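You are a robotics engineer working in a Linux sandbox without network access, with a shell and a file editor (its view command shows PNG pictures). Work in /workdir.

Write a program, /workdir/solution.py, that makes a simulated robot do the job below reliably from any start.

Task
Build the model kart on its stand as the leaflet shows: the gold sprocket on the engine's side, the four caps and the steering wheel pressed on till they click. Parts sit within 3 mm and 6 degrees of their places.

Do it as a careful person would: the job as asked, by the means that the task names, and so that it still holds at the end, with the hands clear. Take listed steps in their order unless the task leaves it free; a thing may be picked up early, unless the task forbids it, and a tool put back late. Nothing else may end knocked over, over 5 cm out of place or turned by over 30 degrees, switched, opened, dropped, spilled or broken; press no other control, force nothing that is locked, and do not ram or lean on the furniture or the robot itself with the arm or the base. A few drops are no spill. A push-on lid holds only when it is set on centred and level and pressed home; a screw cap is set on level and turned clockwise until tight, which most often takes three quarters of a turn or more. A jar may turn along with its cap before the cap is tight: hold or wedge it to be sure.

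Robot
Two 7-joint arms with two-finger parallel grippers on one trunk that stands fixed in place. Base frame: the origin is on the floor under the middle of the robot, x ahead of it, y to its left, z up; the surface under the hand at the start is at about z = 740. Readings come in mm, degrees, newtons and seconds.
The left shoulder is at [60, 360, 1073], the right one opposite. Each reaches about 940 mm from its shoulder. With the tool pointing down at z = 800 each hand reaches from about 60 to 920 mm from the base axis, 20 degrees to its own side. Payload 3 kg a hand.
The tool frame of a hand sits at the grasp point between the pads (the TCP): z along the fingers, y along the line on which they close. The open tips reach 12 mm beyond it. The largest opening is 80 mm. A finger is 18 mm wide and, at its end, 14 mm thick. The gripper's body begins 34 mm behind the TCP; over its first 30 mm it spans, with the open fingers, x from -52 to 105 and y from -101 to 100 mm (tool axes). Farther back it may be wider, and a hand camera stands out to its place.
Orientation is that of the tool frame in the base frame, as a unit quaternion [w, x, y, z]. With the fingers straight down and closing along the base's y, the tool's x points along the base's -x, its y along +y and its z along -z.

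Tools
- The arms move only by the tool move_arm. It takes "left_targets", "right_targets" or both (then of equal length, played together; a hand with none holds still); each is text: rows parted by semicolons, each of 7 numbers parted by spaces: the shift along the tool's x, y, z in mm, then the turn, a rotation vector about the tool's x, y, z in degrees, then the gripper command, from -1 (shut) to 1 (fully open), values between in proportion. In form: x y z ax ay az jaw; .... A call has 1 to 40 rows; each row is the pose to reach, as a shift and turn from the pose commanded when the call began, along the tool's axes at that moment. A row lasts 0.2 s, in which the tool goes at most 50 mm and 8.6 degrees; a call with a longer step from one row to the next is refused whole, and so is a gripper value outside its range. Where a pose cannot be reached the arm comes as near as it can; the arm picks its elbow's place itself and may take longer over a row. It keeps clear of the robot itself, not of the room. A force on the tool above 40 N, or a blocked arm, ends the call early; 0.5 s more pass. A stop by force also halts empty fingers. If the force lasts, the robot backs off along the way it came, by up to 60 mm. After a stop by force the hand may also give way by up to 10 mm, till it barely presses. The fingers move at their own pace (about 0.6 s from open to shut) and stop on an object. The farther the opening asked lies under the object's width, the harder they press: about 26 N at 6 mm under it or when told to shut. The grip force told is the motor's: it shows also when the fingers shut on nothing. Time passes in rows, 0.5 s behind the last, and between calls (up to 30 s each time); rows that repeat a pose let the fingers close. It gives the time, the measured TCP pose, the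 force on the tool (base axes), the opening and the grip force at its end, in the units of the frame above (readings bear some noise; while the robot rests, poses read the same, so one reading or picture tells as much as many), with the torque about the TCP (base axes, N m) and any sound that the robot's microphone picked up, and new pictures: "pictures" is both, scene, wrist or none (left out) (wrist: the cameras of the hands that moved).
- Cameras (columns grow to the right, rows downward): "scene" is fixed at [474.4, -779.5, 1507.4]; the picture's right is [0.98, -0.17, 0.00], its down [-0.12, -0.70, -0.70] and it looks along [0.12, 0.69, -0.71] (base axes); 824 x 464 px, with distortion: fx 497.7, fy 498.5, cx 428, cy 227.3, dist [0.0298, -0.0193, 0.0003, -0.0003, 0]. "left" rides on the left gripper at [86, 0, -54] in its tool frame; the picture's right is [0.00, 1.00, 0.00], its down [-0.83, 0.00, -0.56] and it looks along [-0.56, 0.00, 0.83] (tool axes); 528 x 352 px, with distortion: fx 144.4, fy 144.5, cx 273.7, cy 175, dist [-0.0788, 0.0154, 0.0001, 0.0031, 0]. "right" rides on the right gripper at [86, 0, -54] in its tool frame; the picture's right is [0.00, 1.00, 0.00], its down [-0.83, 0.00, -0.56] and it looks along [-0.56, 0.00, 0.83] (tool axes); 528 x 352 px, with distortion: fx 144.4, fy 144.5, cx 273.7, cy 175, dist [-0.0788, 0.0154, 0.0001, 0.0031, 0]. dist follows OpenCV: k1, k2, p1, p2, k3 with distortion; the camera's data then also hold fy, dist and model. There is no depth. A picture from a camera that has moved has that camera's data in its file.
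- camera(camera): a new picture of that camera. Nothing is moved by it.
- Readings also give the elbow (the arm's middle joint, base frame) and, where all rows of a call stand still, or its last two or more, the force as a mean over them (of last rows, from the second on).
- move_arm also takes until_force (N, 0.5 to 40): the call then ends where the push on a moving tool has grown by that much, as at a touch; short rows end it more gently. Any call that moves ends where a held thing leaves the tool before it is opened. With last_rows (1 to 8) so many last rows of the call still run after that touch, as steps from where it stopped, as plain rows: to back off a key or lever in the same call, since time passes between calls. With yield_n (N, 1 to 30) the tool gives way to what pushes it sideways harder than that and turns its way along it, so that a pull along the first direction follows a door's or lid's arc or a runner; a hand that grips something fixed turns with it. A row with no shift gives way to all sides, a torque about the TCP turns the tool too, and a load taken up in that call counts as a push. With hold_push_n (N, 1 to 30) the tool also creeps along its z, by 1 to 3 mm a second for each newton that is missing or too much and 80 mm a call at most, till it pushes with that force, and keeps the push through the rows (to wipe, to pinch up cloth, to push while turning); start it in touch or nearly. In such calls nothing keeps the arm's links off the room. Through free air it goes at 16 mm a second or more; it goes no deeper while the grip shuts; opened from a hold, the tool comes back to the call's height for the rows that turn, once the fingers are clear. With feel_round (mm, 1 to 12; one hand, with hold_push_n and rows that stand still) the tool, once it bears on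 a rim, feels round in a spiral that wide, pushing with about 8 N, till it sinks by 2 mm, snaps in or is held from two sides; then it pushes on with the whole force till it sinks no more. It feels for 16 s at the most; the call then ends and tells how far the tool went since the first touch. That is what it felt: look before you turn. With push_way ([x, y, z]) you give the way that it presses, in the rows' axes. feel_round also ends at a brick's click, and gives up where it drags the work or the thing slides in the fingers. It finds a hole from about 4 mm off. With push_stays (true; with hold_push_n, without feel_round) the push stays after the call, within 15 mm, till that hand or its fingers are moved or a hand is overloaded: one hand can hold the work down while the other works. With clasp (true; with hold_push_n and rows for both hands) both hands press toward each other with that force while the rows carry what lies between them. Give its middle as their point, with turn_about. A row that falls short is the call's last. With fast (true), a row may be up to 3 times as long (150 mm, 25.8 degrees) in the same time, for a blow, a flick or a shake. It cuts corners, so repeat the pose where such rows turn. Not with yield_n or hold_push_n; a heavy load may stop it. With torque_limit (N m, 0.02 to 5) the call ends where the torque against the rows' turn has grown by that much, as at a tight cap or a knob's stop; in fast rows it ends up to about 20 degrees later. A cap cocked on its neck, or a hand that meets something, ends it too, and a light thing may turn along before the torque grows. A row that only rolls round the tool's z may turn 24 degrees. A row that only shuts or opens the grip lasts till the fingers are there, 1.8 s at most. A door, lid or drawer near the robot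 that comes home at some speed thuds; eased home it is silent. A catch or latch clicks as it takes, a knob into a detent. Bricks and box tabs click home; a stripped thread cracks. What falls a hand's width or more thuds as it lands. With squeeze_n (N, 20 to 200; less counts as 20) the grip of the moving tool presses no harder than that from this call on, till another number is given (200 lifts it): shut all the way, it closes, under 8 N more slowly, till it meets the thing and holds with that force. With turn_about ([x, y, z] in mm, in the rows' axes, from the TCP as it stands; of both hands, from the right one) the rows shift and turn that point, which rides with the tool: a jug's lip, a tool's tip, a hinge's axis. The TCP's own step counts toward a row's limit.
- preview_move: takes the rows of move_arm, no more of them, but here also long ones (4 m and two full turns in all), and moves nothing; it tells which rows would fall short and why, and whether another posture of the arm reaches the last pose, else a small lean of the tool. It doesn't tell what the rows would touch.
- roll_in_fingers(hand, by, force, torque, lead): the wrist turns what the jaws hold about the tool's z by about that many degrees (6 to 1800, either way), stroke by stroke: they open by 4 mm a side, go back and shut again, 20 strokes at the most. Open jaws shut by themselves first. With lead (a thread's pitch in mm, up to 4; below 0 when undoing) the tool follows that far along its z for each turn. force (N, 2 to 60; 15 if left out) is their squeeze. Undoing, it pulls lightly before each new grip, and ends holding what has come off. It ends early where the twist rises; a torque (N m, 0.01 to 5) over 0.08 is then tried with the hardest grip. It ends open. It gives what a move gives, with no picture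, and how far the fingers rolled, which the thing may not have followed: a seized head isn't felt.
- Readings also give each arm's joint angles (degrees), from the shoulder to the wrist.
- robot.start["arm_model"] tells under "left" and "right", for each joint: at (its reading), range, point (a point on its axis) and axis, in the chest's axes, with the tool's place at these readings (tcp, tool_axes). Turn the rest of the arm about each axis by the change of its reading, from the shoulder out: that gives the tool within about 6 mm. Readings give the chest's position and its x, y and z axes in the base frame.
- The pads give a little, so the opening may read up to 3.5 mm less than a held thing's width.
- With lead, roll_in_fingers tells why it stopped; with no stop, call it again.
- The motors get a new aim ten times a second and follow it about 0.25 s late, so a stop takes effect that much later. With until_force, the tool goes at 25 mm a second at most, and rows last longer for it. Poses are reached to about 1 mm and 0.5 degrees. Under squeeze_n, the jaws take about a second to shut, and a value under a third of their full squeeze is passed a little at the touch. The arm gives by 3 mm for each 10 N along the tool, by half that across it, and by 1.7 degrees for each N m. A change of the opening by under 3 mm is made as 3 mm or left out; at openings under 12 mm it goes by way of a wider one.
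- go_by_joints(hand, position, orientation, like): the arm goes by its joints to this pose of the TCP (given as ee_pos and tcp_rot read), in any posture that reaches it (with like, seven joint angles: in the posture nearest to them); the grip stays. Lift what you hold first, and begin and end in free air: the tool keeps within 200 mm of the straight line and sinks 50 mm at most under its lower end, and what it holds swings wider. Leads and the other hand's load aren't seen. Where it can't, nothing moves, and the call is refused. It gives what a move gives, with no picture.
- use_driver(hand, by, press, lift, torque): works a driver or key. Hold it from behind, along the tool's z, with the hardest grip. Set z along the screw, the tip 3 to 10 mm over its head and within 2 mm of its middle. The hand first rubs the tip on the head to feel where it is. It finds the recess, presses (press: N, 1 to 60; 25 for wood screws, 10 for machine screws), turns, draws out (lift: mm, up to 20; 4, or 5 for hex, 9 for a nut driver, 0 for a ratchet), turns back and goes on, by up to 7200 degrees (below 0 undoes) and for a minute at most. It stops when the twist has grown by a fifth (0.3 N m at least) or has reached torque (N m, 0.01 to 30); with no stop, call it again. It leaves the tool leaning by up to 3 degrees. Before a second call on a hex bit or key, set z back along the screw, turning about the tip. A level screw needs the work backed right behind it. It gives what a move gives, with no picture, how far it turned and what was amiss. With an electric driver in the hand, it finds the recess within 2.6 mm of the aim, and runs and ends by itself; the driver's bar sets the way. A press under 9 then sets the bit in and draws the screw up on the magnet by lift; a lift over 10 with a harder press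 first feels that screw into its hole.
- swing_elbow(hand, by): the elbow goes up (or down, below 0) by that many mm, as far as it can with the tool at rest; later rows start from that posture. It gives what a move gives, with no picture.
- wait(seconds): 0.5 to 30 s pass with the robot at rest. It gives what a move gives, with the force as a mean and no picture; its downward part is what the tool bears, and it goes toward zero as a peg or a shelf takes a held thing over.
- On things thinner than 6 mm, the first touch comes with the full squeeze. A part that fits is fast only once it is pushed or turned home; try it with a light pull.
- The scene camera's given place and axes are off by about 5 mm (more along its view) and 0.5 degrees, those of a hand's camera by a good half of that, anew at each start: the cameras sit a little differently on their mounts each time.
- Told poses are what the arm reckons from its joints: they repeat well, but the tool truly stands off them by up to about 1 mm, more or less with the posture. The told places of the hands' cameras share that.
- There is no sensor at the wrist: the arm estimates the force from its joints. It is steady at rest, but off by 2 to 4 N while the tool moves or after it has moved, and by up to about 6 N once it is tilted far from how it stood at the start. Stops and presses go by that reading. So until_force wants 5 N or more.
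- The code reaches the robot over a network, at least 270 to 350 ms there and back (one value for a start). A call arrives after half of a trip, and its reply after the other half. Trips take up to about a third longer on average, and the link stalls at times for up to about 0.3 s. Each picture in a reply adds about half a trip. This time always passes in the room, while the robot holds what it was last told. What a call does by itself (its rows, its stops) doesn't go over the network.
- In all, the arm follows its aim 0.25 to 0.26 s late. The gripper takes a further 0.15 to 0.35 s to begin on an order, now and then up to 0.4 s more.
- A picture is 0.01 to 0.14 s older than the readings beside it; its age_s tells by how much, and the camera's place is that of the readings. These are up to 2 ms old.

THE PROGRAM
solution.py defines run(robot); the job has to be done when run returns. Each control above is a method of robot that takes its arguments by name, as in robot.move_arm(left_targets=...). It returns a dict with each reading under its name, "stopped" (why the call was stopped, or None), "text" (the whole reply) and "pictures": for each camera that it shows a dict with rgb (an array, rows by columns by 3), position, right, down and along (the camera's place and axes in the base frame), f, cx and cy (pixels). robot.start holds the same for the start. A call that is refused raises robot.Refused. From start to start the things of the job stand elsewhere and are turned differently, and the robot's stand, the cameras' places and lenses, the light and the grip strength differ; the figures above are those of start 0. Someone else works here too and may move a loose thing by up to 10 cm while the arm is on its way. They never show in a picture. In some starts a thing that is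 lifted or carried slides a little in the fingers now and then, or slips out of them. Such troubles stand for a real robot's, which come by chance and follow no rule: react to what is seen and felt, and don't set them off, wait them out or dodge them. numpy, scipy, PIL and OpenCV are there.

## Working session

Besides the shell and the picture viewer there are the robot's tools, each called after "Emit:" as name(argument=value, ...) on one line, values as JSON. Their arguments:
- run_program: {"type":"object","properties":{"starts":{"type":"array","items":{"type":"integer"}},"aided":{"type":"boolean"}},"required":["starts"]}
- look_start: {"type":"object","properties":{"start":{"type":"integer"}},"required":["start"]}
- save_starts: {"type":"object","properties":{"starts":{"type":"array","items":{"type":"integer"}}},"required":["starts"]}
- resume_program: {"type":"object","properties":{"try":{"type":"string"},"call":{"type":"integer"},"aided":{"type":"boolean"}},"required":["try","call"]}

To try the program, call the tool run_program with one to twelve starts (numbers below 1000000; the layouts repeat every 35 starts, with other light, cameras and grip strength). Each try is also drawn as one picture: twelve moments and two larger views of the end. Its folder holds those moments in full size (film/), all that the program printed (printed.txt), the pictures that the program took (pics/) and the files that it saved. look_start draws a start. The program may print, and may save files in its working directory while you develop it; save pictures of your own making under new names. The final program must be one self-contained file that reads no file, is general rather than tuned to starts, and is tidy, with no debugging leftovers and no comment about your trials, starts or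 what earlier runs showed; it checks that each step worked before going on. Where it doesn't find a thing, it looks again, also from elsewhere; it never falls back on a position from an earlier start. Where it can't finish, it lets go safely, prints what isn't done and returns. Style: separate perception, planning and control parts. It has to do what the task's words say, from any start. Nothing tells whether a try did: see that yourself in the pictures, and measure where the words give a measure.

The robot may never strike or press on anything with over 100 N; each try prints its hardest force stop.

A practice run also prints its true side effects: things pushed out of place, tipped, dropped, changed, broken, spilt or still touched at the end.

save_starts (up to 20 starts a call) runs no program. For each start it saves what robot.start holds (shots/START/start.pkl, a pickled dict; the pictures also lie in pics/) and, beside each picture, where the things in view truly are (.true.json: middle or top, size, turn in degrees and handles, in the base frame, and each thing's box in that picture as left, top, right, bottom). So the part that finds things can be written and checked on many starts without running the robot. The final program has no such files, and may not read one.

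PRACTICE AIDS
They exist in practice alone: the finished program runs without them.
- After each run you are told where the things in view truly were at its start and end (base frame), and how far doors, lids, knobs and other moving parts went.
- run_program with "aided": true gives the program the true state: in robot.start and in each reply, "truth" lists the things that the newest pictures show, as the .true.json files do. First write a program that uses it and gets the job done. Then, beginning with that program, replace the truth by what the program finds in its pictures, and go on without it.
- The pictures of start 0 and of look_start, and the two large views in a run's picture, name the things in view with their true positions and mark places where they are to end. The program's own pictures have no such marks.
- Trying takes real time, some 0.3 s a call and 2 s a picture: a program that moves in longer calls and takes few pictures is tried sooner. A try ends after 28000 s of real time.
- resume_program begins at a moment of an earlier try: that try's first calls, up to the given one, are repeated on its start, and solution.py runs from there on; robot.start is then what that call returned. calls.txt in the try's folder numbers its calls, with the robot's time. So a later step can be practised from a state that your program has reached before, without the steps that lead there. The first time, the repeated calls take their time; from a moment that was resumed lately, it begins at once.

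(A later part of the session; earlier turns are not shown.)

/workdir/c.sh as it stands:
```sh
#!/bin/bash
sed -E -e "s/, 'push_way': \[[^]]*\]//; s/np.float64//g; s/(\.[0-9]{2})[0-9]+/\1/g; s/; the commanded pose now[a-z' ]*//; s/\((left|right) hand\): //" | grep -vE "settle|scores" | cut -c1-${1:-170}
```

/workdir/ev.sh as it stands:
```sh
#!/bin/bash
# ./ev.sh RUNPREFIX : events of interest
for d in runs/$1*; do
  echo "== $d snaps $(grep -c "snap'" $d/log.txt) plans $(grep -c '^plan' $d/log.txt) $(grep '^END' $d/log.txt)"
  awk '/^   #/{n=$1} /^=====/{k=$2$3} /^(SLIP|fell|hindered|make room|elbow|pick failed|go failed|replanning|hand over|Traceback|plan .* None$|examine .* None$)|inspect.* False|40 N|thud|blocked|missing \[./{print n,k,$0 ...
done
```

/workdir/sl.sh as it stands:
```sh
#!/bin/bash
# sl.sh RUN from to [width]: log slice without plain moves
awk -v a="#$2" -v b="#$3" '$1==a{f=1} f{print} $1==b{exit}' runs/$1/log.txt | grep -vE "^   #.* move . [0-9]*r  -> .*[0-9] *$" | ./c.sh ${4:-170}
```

```bash
cd /workdir; ./sl.sh 021_start45 455 480 | head -50
```

```text
   #455 t905 move r 8r {'until_force': 7.0} -> [423.4, -257.6, 780.8] F[1.3, 0.3, 0.0] w56.6  
reach True [-0.4 -0.1 -0.4 | 0.1 -0.1 -0.2]
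grip 42.2 42.59
   #457 t909 move r 5r {'until_force': 14.0} -> [422.8, -258.1, 796.2] F[2.2, 0.9, -1.8] w42.2  
   #459 pic r
in hand [0.3 0.2 0.1 | 0.1 -0.6 0.1] 1.34 at 424.1 -262.4 815.2 yaw -91 tilt 1
   #461 pic r
in hand [0.0 0.0 -0.4 | -0.2 0.1 0.2] 0.89 at 544.6 20.5 854.8 yaw -90 tilt 0
   #462 t917 move r 6r {'until_force': 10.5} -> [545.6, 23.2, 843.0] F[0.9, 0.1, -0.1] w41.4  
   #463 pic r
in hand [-0.2 -0.0 -0.3 | 0.0 -0.3 0.1] 0.93 at 546.0 19.7 837.4 yaw -90 tilt 0
chassis [0.8 0.6 1.7 | -0.2 0.1 -0.1] 0.64 1498
aim [-1.1 -0.6 9.4 | 0.2 0.0 -0.2]
   #464 t919 move r 2r {'until_force': 7.0} -> [546.4, 22.7, 842.1] F[1.1, 0.1, -0.1] w41.4  
   #465 t922 move r 17r {'until_force': 7.0} -> [545.9, 22.9, 837.5] F[-0.9, -1.2, -1.2] w41.4 row 10 TOUCH
down [-0.9 -0.6  4.5]
   #466 t939 move r 3r {'hold_push_n': 8, 'feel_round': 4} -> [547.5, 22.2, 835.6] F[-2.3, 1.7, 5.9] w41.4  {'the right tool went since the first touch': [2.2, -0.5, -1.2
   #467 t941 move r 10r {'until_force': 7.0} -> [548.0, 22.6, 836.6] F[-2.9, -0.1, 2.6] w41.4 row 5 TOUCH
down [-0.6  1.5  3.5]
   #468 t944 move r 12r {'hold_push_n': 20} -> [549.3, 23.6, 834.9] F[-5.1, -2.6, 20.9] w41.4  
   #469 t948 move r 12r {'hold_push_n': 25} -> [548.8, 24.1, 834.7] F[-7.2, -3.2, 25.6] w41.4  
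   #470 t949 move r 5r {'hold_push_n': 4} -> [547.8, 22.3, 835.3] F[-1.8, 1.0, 4.2] w41.4  
   #475 t959 move r 7r {'until_force': 7.0} -> [546.2, 23.7, 857.6] F[1.0, -0.8, 0.0] w0.0  
   #476 t962 move r 18r {'until_force': 7.0} -> [546.2, 23.8, 848.6] F[0.7, 0.6, -0.1] w0.0 row 14 TOUCH
Traceback (most recent call last):
  File "solution.py", line 2784, in run
    try: _run(P)
         ~~~~^^^
  File "solution.py", line 2724, in run
    builder.build()
    ~~~~~~~~~~~~~^^
  File "solution.py", line 2635, in build
    visits[id(place)] += 1 if self.fit(kind, place) else 2
                              ~~~~~~~~^^^^^^^^^^^^^
  File "solution.py", line 2782, in fit
    note('=====', kind.name); return _fit(s, kind, place)
                                     ~~~~^^^^^^^^^^^^^^^^
  File "solution.py", line 2645, in fit
    outcome = self.attempt(kind, place, shunned)
  File "solution.py", line 2692, in attempt
    return Outcome.FITTED if self.handler.insert(stop) else Outcome.REFUSED
                             ~~~~~~~~~~~~~~~~~~~^^^^^^
  File "solution.py", line 2514, in insert
    self._press_with_tips(hand, kind, goal, clicks)
    ~~~~~~~~~~~~~~~~~~~~~^^^^^^^^^^^^^^^^^^^^^^^^^^
  File "solution.py", line 2587, in _press_with_tips
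    if (arms.pose(hand) - tool)[2, 3] < SEATED + 2:
                                        ^^^^^^
NameError: name 'SEATED' is not defined. Did you mean: 'SEAT'?
```

```bash
cd /workdir; grep -E "^   #466 " runs/021_start45/log.txt | cut -c1-500; cat > clk.sh <<'EOF'
#!/bin/bash
# clk.sh RUNPREFIX kind : downs and presses of clicking parts
for d in runs/$1*; do
awk -v d=${d#runs/} -v want="$2" '/^=====/{if(l!="")print l; k=$2$3; l=(k~want)?d" "k":":""} l!=""&&/^down/{gsub(/ +/," ");l=l" "$0} l!=""&&/feel_round/{l=l" FEEL"} l!=""&&/hold_push_n.: (20|25|30)/{match($0,/F\[[^]]*\]/); f=substr($0,RSTART,RLENGTH); match($0,/-> \[[^]]*\]/); split(substr($0,RSTART+4,RLENGTH-5),p,", "); l=l" P"f} l!=""&&/snap/{l=l" SNAP"} END{if(l!="")print l}' $d/log.txt; done | sed -E 's/_start//; s/down //g' | cut -c1-200
EOF
chmod +x clk.sh; ./clk.sh 02 steeringwheel; ./clk.sh 02 axlecap
```

```text
   #466 t939 move r 3r {'hold_push_n': 8, 'feel_round': 4} -> [547.5, 22.2, 835.6] F[-2.3, 1.7, 5.9] w41.4  {'the right tool went since the first touch': [2.2, -0.5, -1.2]}
02039 steeringwheel: [-1.3 0.8 2. ] PF[-4.2, 0.8, 19.3] SNAP
02040 steeringwheel: [-0.9 0.7 2. ] PF[-5.1, -3.3, 17.9] SNAP
02044 steeringwheel: [-0.4 0.1 2.3] PF[-2.2, -1.2, 18.5] SNAP
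02045 steeringwheel: [-0.6 -0.3 2. ] PF[-3.1, -1.9, 18.9] SNAP
02050 steeringwheel: [-0.5 0.4 1.8] PF[-4.8, 0.7, 20.0] SNAP
02053 steeringwheel: [-0.6 -0.5 1.8] PF[-1.2, -2.4, 19.3] SNAP
02056 steeringwheel: [-0.9 -0. 2.1] PF[-2.8, 1.1, 19.7] SNAP
02057 steeringwheel: [ 0.3 -0.6 -3.8] PF[-5.6, -2.6, 20.5] PF[-7.2, -3.8, 24.3] PF[-10.3, -4.8, 18.9] PF[-14.9, -8.0, 29.9]
02069 steeringwheel: [-0.2 0.4 3.5] PF[-1.5, -0.8, 18.9] SNAP
02136 steeringwheel: [-0.7 0.7 2.3] PF[-3.3, -1.3, 20.7] SNAP
02141 steeringwheel: [-0.2 0.4 4.1] FEEL [0.1 1.5 3.1] PF[-3.1, -1.2, 18.8] SNAP
02144 steeringwheel:
02144 steeringwheel:
02144 steeringwheel:
02145 steeringwheel: [-0.9 -0.6 4.5] FEEL [-0.6 1.5 3.5] PF[-5.1, -2.6, 20.9] PF[-7.2, -3.2, 25.6]
02146 steeringwheel: [-0.2 0.3 3.9] FEEL [-0.9 0.4 2.5] PF[-3.1, -1.1, 19.6] SNAP
02147 steeringwheel: [-1. 0.6 1.6] PF[-3.6, -1.0, 19.2] SNAP
02153 steeringwheel: [-0.3 0.3 1.8] PF[-2.5, -2.5, 19.7] SNAP
02157 steeringwheel: [0. 1. 2.8] PF[-5.8, -1.7, 20.8] SNAP
02039 axlecap: [0.4 0.8 0.8] PF[-8.9, 4.3, 20.0] SNAP
02039 axlecap: [-0.1 0.4 1.4] PF[-7.8, 3.5, 19.7] SNAP
02040 axlecap: [0. 0.8 2.1] PF[-5.8, 3.4, 19.2] SNAP
02040 axlecap: [-0.3 -0. 1.4] PF[-5.6, -4.2, 20.5] SNAP
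02044 axlecap: [-0.4 0.4 1.6] PF[-4.2, -2.9, 18.2] SNAP
02044 axlecap: [-0.4 0.2 1.5] PF[-3.0, -3.8, 20.6] SNAP
02045 axlecap: [-0.1 0. 1.5] PF[-11.3, 3.8, 19.5] SNAP
02045 axlecap: [-0.5 0.2 0.3] PF[-8.6, 2.2, 20.7] SNAP
02050 axlecap: [-0.1 0.3 1.6] PF[-3.7, 4.0, 20.8] SNAP
02050 axlecap: [-0.3 0.6 1. ] PF[-6.5, 5.4, 18.1] SNAP
02053 axlecap: [0.3 0.9 1.4] PF[-6.8, 4.9, 21.1] SNAP
02053 axlecap: [-0.3 -0.1 1.7] PF[-5.1, 6.5, 20.9] SNAP
02056 axlecap: [ 0.4 -0. 1.6] PF[-10.5, 5.2, 19.7] SNAP
02056 axlecap: [-0. -0.1 1.4] PF[-7.5, 5.8, 19.6] SNAP
02057 axlecap: [0.3 0.7 1.3] PF[-7.5, 1.4, 20.4] SNAP
02057 axlecap: [0.4 0.4 1.7] PF[-9.7, 3.2, 21.7] SNAP
02069 axlecap: [-0.3 0.6 1. ] PF[-6.6, 3.7, 20.7] SNAP
02069 axlecap: [0.5 0.2 0.9] PF[-7.7, 3.4, 19.6] PF[-9.5, 4.0, 24.7] SNAP
02136 axlecap: [ 0.1 -0.5 2.6] PF[-11.4, 3.5, 19.8] SNAP
02136 axlecap: [0.1 0.1 1.5] PF[-6.6, 3.5, 20.5] SNAP
02141 axlecap: [0.1 1. 1. ] PF[-4.7, 2.8, 20.1] SNAP
02141 axlecap: [-0.1 0.4 1.3] PF[-5.9, 3.5, 19.9] SNAP
02143 axlecap: [-0.3 0.4 1.3] PF[-10.7, -6.2, 20.5] SNAP
02143 axlecap: [0.4 0.1 1. ] PF[-7.9, 6.0, 20.5] PF[-6.9, 6.3, 23.6]
02144 axlecap: [0.5 0.9 1.6] PF[-4.8, 6.7, 19.9] PF[-8.9, 8.0, 25.0] SNAP
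02144 axlecap: [0.2 0.2 2. ] PF[-5.8, -3.1, 20.0] SNAP
02145 axlecap: [ 0.2 -0.2 1.2] PF[-9.8, 1.6, 20.8] SNAP
02145 axlecap: [-0.1 0.1 1.1] PF[-7.1, 3.8, 19.2] SNAP
02146 axlecap: [0.3 0.5 1.6] PF[-10.9, 3.9, 19.6] SNAP
02146 axlecap: [-0. 0.8 1.2] PF[-7.8, 2.8, 19.7] SNAP
02147 axlecap: [0.1 0.8 1.4] PF[-8.9, 7.0, 18.9] SNAP
02147 axlecap: [-0. -0.6 1.8] PF[-6.9, 8.8, 21.4] SNAP
02153 axlecap: [0.4 0.5 1.2] PF[-8.7, 5.8, 19.5] SNAP
02153 axlecap: [-0.3 -0.3 2.1] PF[-5.0, -2.0, 20.8] SNAP
02157 axlecap: [0.2 0.5 1.7] PF[-8.8, 3.2, 19.9] SNAP
02157 axlecap: [0.1 0.2 1.3] PF[-7.0, 3.1, 19.6] SNAP
```

```bash
cd /workdir; ls runs/021_start43 | head -20; ./sl.sh 021_start43 84 95 | grep -A3 "^down"; ./sl.sh 021_start36 60 130 | grep -A3 "^down" ; sed -n '/^def axle_cap/,/^def front_wheel/p;/^def steering_column/,/^def nose_cone/p' src/20_kit.py; cat watch.py
```

```text
calls.txt
film
film.png
log.txt
pics
printed.txt
solution.py
state50.pkl
state71.pkl
state94.pkl
down [-0.3  0.4  1.3]
   #91 t188 move r 12r {'hold_push_n': 20} -> [788.5, -34.8, 800.8] F[-10.7, -6.2, 20.5] w29.7  {'heard': 'snap'}
   #92 t190 move r 5r {'hold_push_n': 4} -> [788.5, -34.8, 800.8] F[-1.0, -1.6, 3.6] w29.7  
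== checkpoint 94 fitted 2 real 253 cpu 36 MB 344
down [-0.1  0.7  0.1]
   #73 pic l
inspect rear axle 1 [0.3 0.4 0.2 | 0.2 -0.1 0.0] 1.04 True at 646.6 165.5 781.3 yaw 90 tilt 180 TRUE  axle [-0.6 -0.5 -0.3] yaw -90.0 tilt 11
== checkpoint 73 fitted 1 real 206 cpu 33 MB 352
--
down [ 0.1 -0.5  2.6]
   #91 t190 move l 12r {'hold_push_n': 20} -> [690.1, 163.7, 799.8] F[-11.4, 3.5, 19.8] w29.4  {'heard': 'snap'}
   #92 t191 move l 5r {'hold_push_n': 4} -> [690.1, 163.8, 799.8] F[-4.8, 0.2, 5.0] w29.4  
== checkpoint 94 fitted 2 real 256 cpu 37 MB 352
--
down [0.1 0.1 1.5]
   #112 t230 move l 12r {'hold_push_n': 20} -> [603.2, 164.0, 800.0] F[-6.6, 3.5, 20.5] w29.4  {'heard': 'snap'}
   #113 t231 move l 5r {'hold_push_n': 4} -> [603.2, 164.0, 800.1] F[0.3, 0.6, 3.3] w29.4  
== checkpoint 115 fitted 3 real 298 cpu 40 MB 352
def axle_cap():
    return [box(ORANGE, 15, 6, (0, 6.5)),
            prism(ORANGE, "y", 6, [(-14, 7.3), (14, 7.3), (-14, 9.2), (14, 9.2), (-7, 12), (7, 12)], 1)]


def front_wheel():
def steering_column():
    return [box(GREY, 13.9, 8.9, (0, 7.6)),
            box(GREY, (-9, 1), 5, (7.6, 43), 1.4),
            box(GREY, (-9.9, 1.9), 5.9, (42, 45.5)),
            box(STEEL, (-6, -2), 2, (45.5, 52.5)),
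            prism(PURPLE, "y", 5.2, [(7.6, 8.6), (12.5, 8.6), (2, 41), (-1, 41)], 1.2)]


def steering_wheel():
    face = shift(-2.5, 0, 17.2) @ turn(y=-27.8)
    arc = rod(BLACK, "y", [(-3.4, 2.7), (3.4, 2.7)], (18.8, 0, 0), sides=8)
    spoke = box(STEEL, (4.8, 16.6), 2.9, 1.1)
    return [box(BLACK, 5.9, 5.9, (0, 11.5)),
            rod(RED, "z", [(-5.7, 5.3), (2.1, 5.3)], sides=16).moved(face),
            *(arc.moved(face @ turn(z=angle)) for angle in range(0, 360, 18)),
            *(spoke.moved(face @ turn(z=angle)) for angle in (-80, 80, 180))]


def nose_cone():
# watch.py RUN KIND from to [placeno] : crops of a place over time
from rv import *
import sys
run,k,a,b=sys.argv[1],KIND[sys.argv[2]],int(sys.argv[3]),int(sys.argv[4]); W=world_at(run,b); ims=[]
p=W.chassis@k.places[int(sys.argv[5]) if len(sys.argv)>5 else 0]; P,L=pics_of(run); c=carry(p,k.shape.centre)
for n in [n for n in P if a<=n<=b]:
    v=view_at(run,W,n)
    if np.linalg.norm(v.eye-c)<230 and v.camera.holds(v.project(c)): ims.append(overlay(v,[(k.shape,p)],c,k.shape.radius+25,200,text=str(n)))
st=max(1,(len(ims)+17)//18); save(ims[::st],'a.png',6)
```

```bash
cd /workdir; ./sl.sh 021_start44 372 412 150 | grep -v "pic " | head -60; ./ev.sh 021_start44 110 80 | tail -n +25 | grep -v elbow
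```

```text
in hand [-0.1 -0.0 -0.2 | 0.0 1.5 0.0] 0.89 at 547.5 -136.3 841.9 yaw -90 tilt 2 TRUE olumn [0.5 0.3 1.1] yaw -90.0 tilt 2
   #373 t730 move r 11r {'until_force': 10.5} -> [547.9, -137.4, 808.1] F[0.2, 1.7, 0.6] w10.4  
in hand [-0.1 -0.0 -0.3 | -0.1 1.4 0.0] 0.76 at 546.9 -135.4 804.8 yaw -90 tilt 1 TRUE olumn [1.1 0.4 1.2] yaw -89.0 tilt 2
chassis [0.0 -2.4 -0.1 | -0.1 0.2 -0.1] 0.57 2388
aim [-0.0 2.4 12.1 | -0.0 -1.3 0.3]
   #375 t732 move r 2r {'until_force': 7.0} -> [545.2, -138.0, 805.6] F[-2.0, 1.5, -1.3] w10.4  
   #376 t735 move r 17r {'until_force': 7.0} -> [545.9, -137.8, 797.0] F[-0.3, -1.1, 1.0] w10.4 row 12 TOUCH
down [-0.3  0.4  0.7]
inspect steering column 1 [-0.0 0.3 1.0 | -0.4 -0.7 0.4] 1.03 True at 545.0 -135.7 793.7 yaw -90 tilt 1 TRUE olumn [ 1.  -0.3  0.3] yaw -90.0 tilt 0
== checkpoint 379 fitted 13 real 756 cpu 100 MB 344
===== steering wheel
elbow right [ 25.  22.   0. 131.   0.  27. -65.] [ 140.  -48. -117.  126.  -63.   48.  -25.] [307.0, -469.1, 1255.7]
   #380 t741 swin r 1r {'hand': 'right', 'by': 300} -> [545.3, -137.4, 822.4] F[-0.9, 0.6, -2.4] w21.4  {'right hand out of reach, approached as far a
      now [ 160.  -31. -138.  128.  -38.   33.  -39.] [280.9, -381.1, 1313.1]
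examine steering wheel (1.33, array([2.5, 0.5]), 'at 422.4 -409.3 773.3 yaw -90 tilt 0')
plan steering wheel ('right', True, False, 3.2, 42.59, 56.59, 53.59, '[422.4 -407.7 779.1 | 111.9 -111.6 27.7]', '[-4.1 0.0 20.2 | -174.7 -0.0 -43.2]'
confirm [0.7 -0.0 0.1 | -0.2 0.5 -0.1] 0.65 [0.1 0.0 -0.1 | 0.0 -0.1 -0.1] 0.63 at 422.4 -409.4 773.1 yaw -90 tilt 0
   #387 t755 move r 8r {'until_force': 7.0} -> [423.6, -407.4, 778.8] F[0.9, 0.6, -1.5] w56.7  
reach True [-0.6 -0.3 -0.2 | 0.0 0.1 -0.1]
grip 42.5 42.59
   #389 t759 move r 6r {'until_force': 14.0} -> [423.4, -408.1, 794.7] F[-0.3, -0.3, -1.6] w42.5  
in hand [0.4 -0.0 -0.0 | 0.0 -0.7 0.2] 1.32 at 422.5 -411.5 813.8 yaw -90 tilt 1
   #392 t764 move r 13r  -> [452.3, -229.4, 846.0] F[0.6, -1.5, -1.3] w0.0 row 8 the held thing left the tool; the commanded pose i 
SLIP
fell at 451.5 -231.6 840.5 yaw -90 tilt 1
examine steering wheel (1.18, array([39.1, 43.7]), 'at 439.0 -268.6 764.1 yaw -76 tilt 41')
examine steering wheel (1.16, array([0.6, 0.1]), 'at 439.0 -268.6 764.7 yaw -76 tilt 41')
plan steering wheel None
make room side pod 9
examine side pod (1.81, array([2.8, 0.3]), 'at 404.7 -207.5 760.6 yaw -90 tilt 0 TRUE e pod [ 1.3 -0.5  0.4] yaw -90.0 tilt 0')
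confirm [-0.1 -0.4 -0.0 | -1.3 0.1 -0.0] 0.86 [-0.0 0.0 -0.1 | -0.1 -0.0 -0.0] 0.88 at 404.7 -207.5 760.5 yaw -90 tilt 0 TRUE e pod [ 1.3 -0.5  0.5] y
   #409 t800 move r 8r {'until_force': 7.0} -> [406.1, -208.8, 785.4] F[-1.7, 2.2, 0.9] w40.7  {'right hand out of reach, approached as far as the arm
reach False [1.9 0.5 -19.0 | -0.1 0.1 -0.1]
pick failed 40.7 26.50
===== nose cone
elbow right [ 28.  13.   1. 157.  43.   9.  76.] [ 162.  -16. -146.  160.  -14.    6.  118.] [218.9, -362.9, 1358.1]
   #412 t805 swin r 1r {'hand': 'right', 'by': 300} -> [405.7, -208.5, 791.0] F[-1.3, -0.1, 1.0] w40.7  {'right hand out of reach, approached as far a
#421 nosecone regrasp r F 5.0
#429 nosecone go failed right (73.92, 3.60) [ 163.6  -86.2  -91.2  117.1 -100.9   97.7   43.2]
#560 steeringwheel plan steering wheel None
#560 steeringwheel make room nose cone 40
#587 steeringwheel plan steering wheel None
#597 nosecone SLIP
#597 nosecone fell
#612 nosecone SLIP
#656 steeringwheel plan steering wheel None
#656 steeringwheel make room nose cone 40
#683 steeringwheel plan steering wheel None
```

View /workdir/runs/021_start44/film.png

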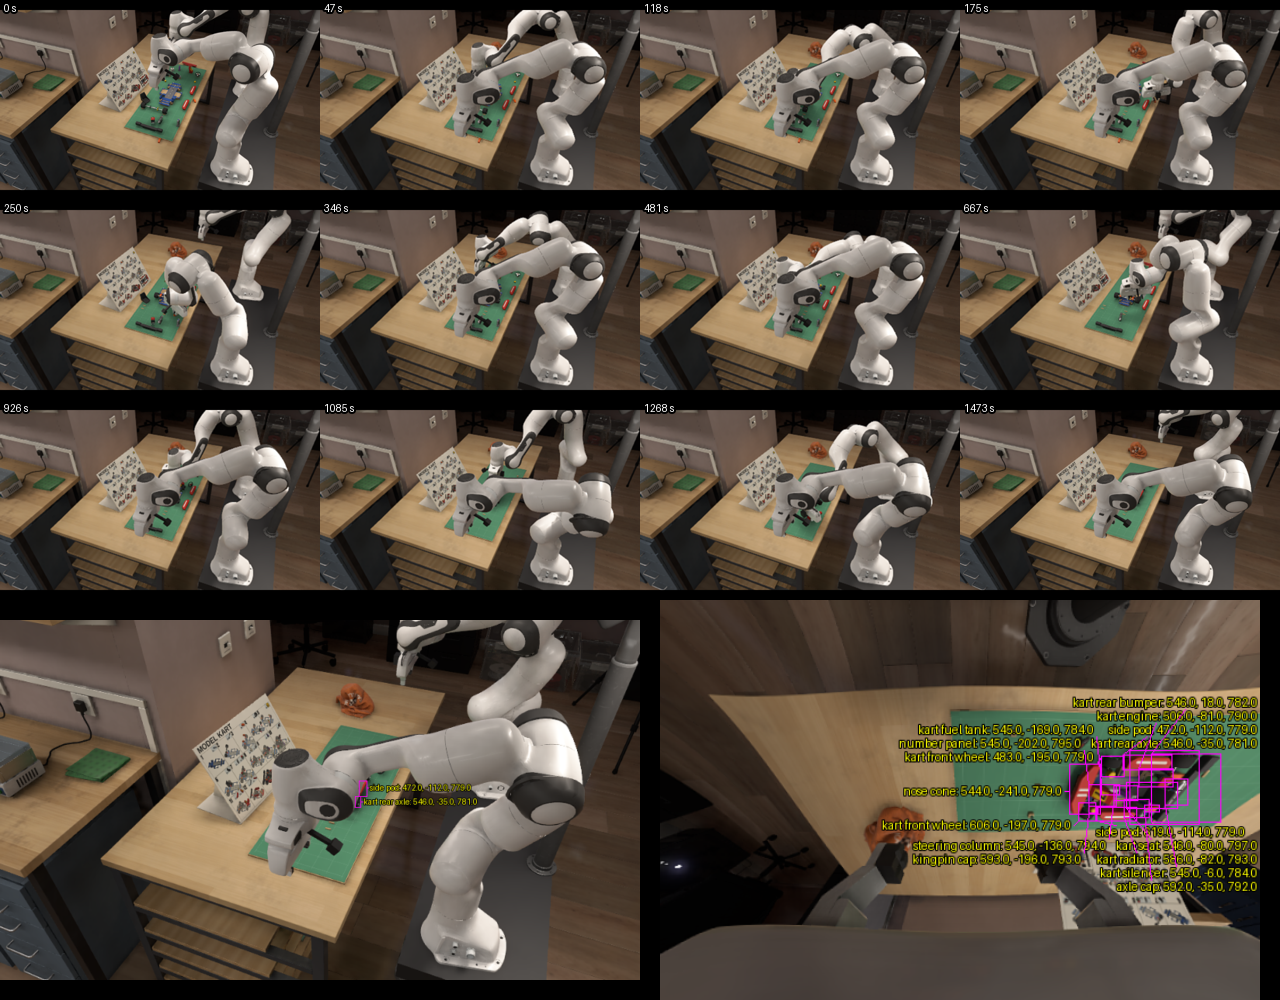

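```bash
cd /workdir; ./sl.sh 021_start44 426 436 190 | grep -v "pic " | head -20; grep -n "^   #43[0-3] " runs/021_start44/log.txt | cut -c1-200; cat src/60_reach.py src/62_terrain.py
```

```text
   #426 t840 move r 6r {'until_force': 14.0} -> [528.2, -567.3, 779.2] F[-1.7, 0.4, -2.2] w34.4  
in hand [-0.2 -0.0 -0.3 | -0.6 0.4 0.0] 1.31 at 538.4 -563.9 790.7 yaw -97 tilt 32 TRUE  cone [ 0.6 -1.1  1.3] yaw -97.0 tilt 31
   #429 t848 move r 22r  -> [438.3, 79.7, 864.2] F[-0.3, 1.4, -1.0] w34.2  {'right hand out of reach, approached as far as the arm can': 'row 19 (row 19: joint 1 at its end (1 is at the shou
go failed right (73.92, 3.60) [ 163.6  -86.2  -91.2  117.1 -100.9   97.7   43.2]
   #431 t854 go_b r 1r {'hand': 'right'} -> [430.7, 112.2, 1019.8] F[0.5, 0.1, -2.3] w34.2  
   #433 t858 move r 7r {'until_force': 7.0} -> [434.6, 115.5, 778.7] F[0.1, -0.5, -1.5] w34.2  
   #434 t861 move r 8r {'until_force': 7.0} -> [434.0, 115.7, 773.9] F[0.6, 0.5, 1.4] w34.2  
823:   #430 t850 move r 5r  -> [436.9, 80.9, 1020.1] F[2.5, -1.1, -2.2] w34.2  
824:   #431 t854 go_b r 1r {'hand': 'right'} -> [430.7, 112.2, 1019.8] F[0.5, 0.1, -2.3] w34.2  
825:   #432 t856 move r 7r  -> [433.1, 114.1, 799.3] F[-1.8, 0.4, -0.6] w34.2  
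826:   #433 t858 move r 7r {'until_force': 7.0} -> [434.6, 115.5, 778.7] F[0.1, -0.5, -1.5] w34.2  
# ======================================================================================
# Planning: what an arm can reach
# ======================================================================================

HANDS = ("left", "right")
SIDE = {"left": 1, "right": -1}
DOWN = turn(y=180)
STRAIGHT_ELBOW = 30


class Kinematics:
    """The joints of one arm."""

    def __init__(self, start, hand):
        model = start["arm_model"][hand]
        chest = frame(start["chest position"], np.transpose(start["chest axes"]))
        self.at = np.array(model["at"])
        self.low, self.high = np.transpose(model["range"])
        self.points = carry(chest, model["point"])
        self.axes = unit(model["axis"]) @ chest[:3, :3].T
        self.tool = chest @ frame(model["tcp"], Rotation.from_matrix(np.transpose(model["tool_axes"])).as_matrix())
        self.shoulder = self.points[0]
        self.wrist = carry(inverse(self.tool), self.points[5])
        self.span = np.linalg.norm(self.wrists(np.where(np.arange(7) == 3, STRAIGHT_ELBOW, self.at)[None]) - self.shoulder)

    def may_reach(self, goals):
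        """Which tool poses aren't plainly too far away."""
        sights = goals[:, :3, 3] + self.wrist[2] * goals[:, :3, 2] - self.shoulder
        along = dot(sights, goals[:, :3, 2])
        aside = np.linalg.norm(np.cross(sights, goals[:, :3, 2]), axis=1) - np.linalg.norm(self.wrist[:2])
        return np.hypot(along, aside) < self.span

    def forward(self, joints):
        """Tool poses for rows of joint angles, and their change with each joint (per degree)."""
        poses = np.tile(np.eye(4), (len(joints), 1, 1))
        axes, points = [], []
        for k in range(7):
            axes.append(poses[:, :3, :3] @ self.axes[k])
            points.append(poses[:, :3, :3] @ self.points[k] + poses[:, :3, 3])
            poses = poses @ turns_about(np.outer(joints[:, k] - self.at[k], self.axes[k]), self.points[k])
        poses = poses @ self.tool
        axes, levers = np.stack(axes, axis=2), poses[:, :3, 3, None] - np.stack(points, axis=2)
        return poses, np.concatenate([np.radians(np.cross(axes, levers, axis=1)), axes], axis=1)

    def solve(self, goals):
        """Joint angles with the elbow up for tool poses, and how awkward each is (infinite: out of reach)."""
        goals = np.asarray(goals)
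        wrists = goals[:, :3, 3] - 200 * goals[:, :3, 2] - self.shoulder
        joints = np.tile([0.0, 20, 0, 110, 0, 50, -45], (len(goals), 1))
        joints[:, 0] = np.degrees(np.arctan2(wrists[:, 1], wrists[:, 0])) * self.axes[0, 2]
        poses, slopes = self.forward(joints)
        spin = np.transpose(poses[:, :3, :3], (0, 2, 1)) @ goals[:, :3, :3]
        twist = np.arctan2(spin[:, 1, 0] - spin[:, 0, 1], spin[:, 0, 0] + spin[:, 1, 1])
        joints[:, 6] += np.degrees(twist) * np.sign(dot(slopes[:, 3:, 6], poses[:, :3, 2]))
        scale, stiff = np.array([1, 1, 1, 5, 5, 5.0]), np.array([1, 1, 0.15, 1, 1, 1, 1])
        for _ in range(24):
            joints = np.clip(joints, self.low + 5, self.high - 5)
            poses, slopes = self.forward(joints)
            askew = np.degrees(np.cross(poses[:, :3, :3], goals[:, :3, :3], axis=1).sum(2) / 2)
            miss = np.c_[goals[:, :3, 3] - poses[:, :3, 3], askew]
            slopes = slopes * scale[:, None] * stiff
            across = np.transpose(slopes, (0, 2, 1))
            step = (across @ np.linalg.solve(slopes @ across + 0.3 * np.eye(6), (miss * scale)[..., None]))[..., 0]
            joints = joints + step * stiff / np.maximum(1, np.abs(step).max(1, keepdims=True) / 20)
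        slack = np.minimum(joints - self.low, self.high - joints)
        slack[:, 3] = np.minimum(slack[:, 3], 1.2 * (joints[:, 3] - STRAIGHT_ELBOW))
        awkward = (np.maximum(0, 1 - slack / 35) ** 2).sum(1) + (joints[:, 2] / 60) ** 2
        reached = (np.abs(poses - goals)[:, :3] @ [150, 150, 150, 1]).max(1) < 2
        reached &= slack.min(1) > 3
        return joints, np.where(reached, awkward, np.inf)

    def eased(self, tool, joints):
        """The tool pose, rolled so that the last joint is well off its ends."""
        roll = np.clip(joints[6], self.low[6] + 40, self.high[6] - 40) - joints[6]
        return tool @ turn(z=roll * np.sign(self.axes[6] @ self.tool[:3, 2]))

    def wrists(self, joints):
        """Where the middle of the wrist is for rows of joint angles."""
        poses = np.tile(np.eye(4), (len(joints), 1, 1))
        for k in range(4):
            poses = poses @ turns_about(np.outer(joints[:, k] - self.at[k], self.axes[k]), self.points[k])
        return carry(poses, self.points[5])


# ======================================================================================
# Planning: keeping clear of things
# The hand comes down and leaves straight up, so a map of heights tells all that matters.
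# ======================================================================================

def tops(shape, pose, cells):
    """The height of a body's upper side over (x, y) cells; minus infinity beside it."""
    centre = carry(pose, shape.centre)
    eye = centre + 20000 * UP
    rays = unit(np.c_[cells, np.full(len(cells), centre[2])] - eye)
    return eye[2] + shape.cast(carry(inverse(pose), eye), rays @ pose[:3, :3])[0] * rays[:, 2]


def thinned(points, spacing):
    return points[np.unique(np.floor(points / spacing).astype(int), axis=0, return_index=True)[1]]


def probes_of(shape, spacing):
    """Points that stand for a shape in checks of clearance."""
    return thinned(np.vstack([shape.corners, shape.edges[:, :3], shape.skin]), spacing)


FINGER_PROBES = probes_of(FINGER, 4.0)
WRIST_PROBES = np.vstack([spread_directions(40) * 62 - [0, 0, z] for z in (170, 220)])
PALM_PROBES = np.vstack([probes_of(PALM, 5.0)[probes_of(PALM, 5.0)[:, 2] > -50], probes_of(PALM, 12.0), WRIST_PROBES])


def finger_probes(openings, stride=1):
    """For each opening, points on both fingers in the tool's axes."""
    one = (FINGER_PROBES[::stride] + np.multiply.outer(openings, [0, 0.5, 0])[..., None, :]).astype(np.float32)
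    return np.concatenate([one, one * np.float32([-1, -1, 1])], axis=-2)


def space_between(shape, pose, other_shape, other_pose):
    return cKDTree(carry(pose, shape.skin)).query(carry(other_pose, other_shape.skin))[0].min()


def hand_probes(opening):
    return np.vstack([finger_probes(np.array(opening)), PALM_PROBES])


class Terrain:
    """The heights of the ground and of bodies round a point, swollen by a row of margins."""

    def __init__(self, ground, bodies, middle, half, step=1.0, margins=(0, 1, 2, 3, 4, 6, 9)):
        self.corner, self.step, self.margins = np.array(middle[:2]) - half, step, np.array(margins)
        axes = [np.arange(low, low + 2 * reach, step) for low, reach in zip(self.corner, half)]
        self.grid = np.stack(np.meshgrid(*axes, indexing="ij"), axis=-1)
        self._raise(ground.height(self.grid).astype(np.float32), bodies)

    def cells(self, points):
        size = self.layers.shape[1:]
        rows, columns = (np.clip((points[..., k] - self.corner[k]) / self.step + 0.5, 0, size[k] - 1).astype(np.int32)
                         for k in (0, 1))
        return rows * size[1] + columns

    def lift(self, points):
        """How far points have to rise to keep the widest margin."""
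        return (self.layers[-1].ravel()[self.cells(points)] - points[..., 2]).max()

    def margin(self, poses, probes):
        """For each pose the widest margin that its probes keep; -1 where they touch something."""
        widest = np.full(len(poses), -1.0)
        for first in range(0, len(poses), 300):
            rows = np.arange(first, min(first + 300, len(poses)))
            points = carry(poses[rows], probes if probes.ndim == 2 else probes[rows])
            cells, levels = self.cells(points), points[..., 2]
            for margin, layer in zip(self.margins, self.layers):
                clear = (layer.ravel()[cells] < levels).all(1)
                rows, cells, levels = rows[clear], cells[clear], levels[clear]
                widest[rows] = margin
        return widest

    def _raise(self, heights, bodies):
        for shape, pose in bodies:
            corners = (carry(pose, shape.corners)[:, :2] - self.corner) / self.step
            window = tuple(slice(max(0, int(low)), max(0, int(high) + 2)) for low, high in zip(corners.min(0), corners.max(0)))
            if heights[window].size:
                own = tops(shape.solid, pose, self.grid[window].reshape(-1, 2)).reshape(heights[window].shape)
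                heights[window] = np.maximum(heights[window], own)
        discs = [cv2.getStructuringElement(cv2.MORPH_ELLIPSE, (2 * round(margin / self.step) + 1,) * 2) for margin in self.margins]
        self.plain = heights
        self.layers = np.array([cv2.dilate(heights, disc) + 0.6 + 0.3 * margin for disc, margin in zip(discs, self.margins)],
                               np.float32)

    def with_body(self, shape, pose):
        terrain = copy.copy(self)
        terrain._raise(self.plain.copy(), [(shape, pose)])
        return terrain

    def height(self, points):
        return self.plain.ravel()[self.cells(points)]

    def clearance(self, points):
        return np.maximum(points[..., 2] - self.height(points), -3)
```

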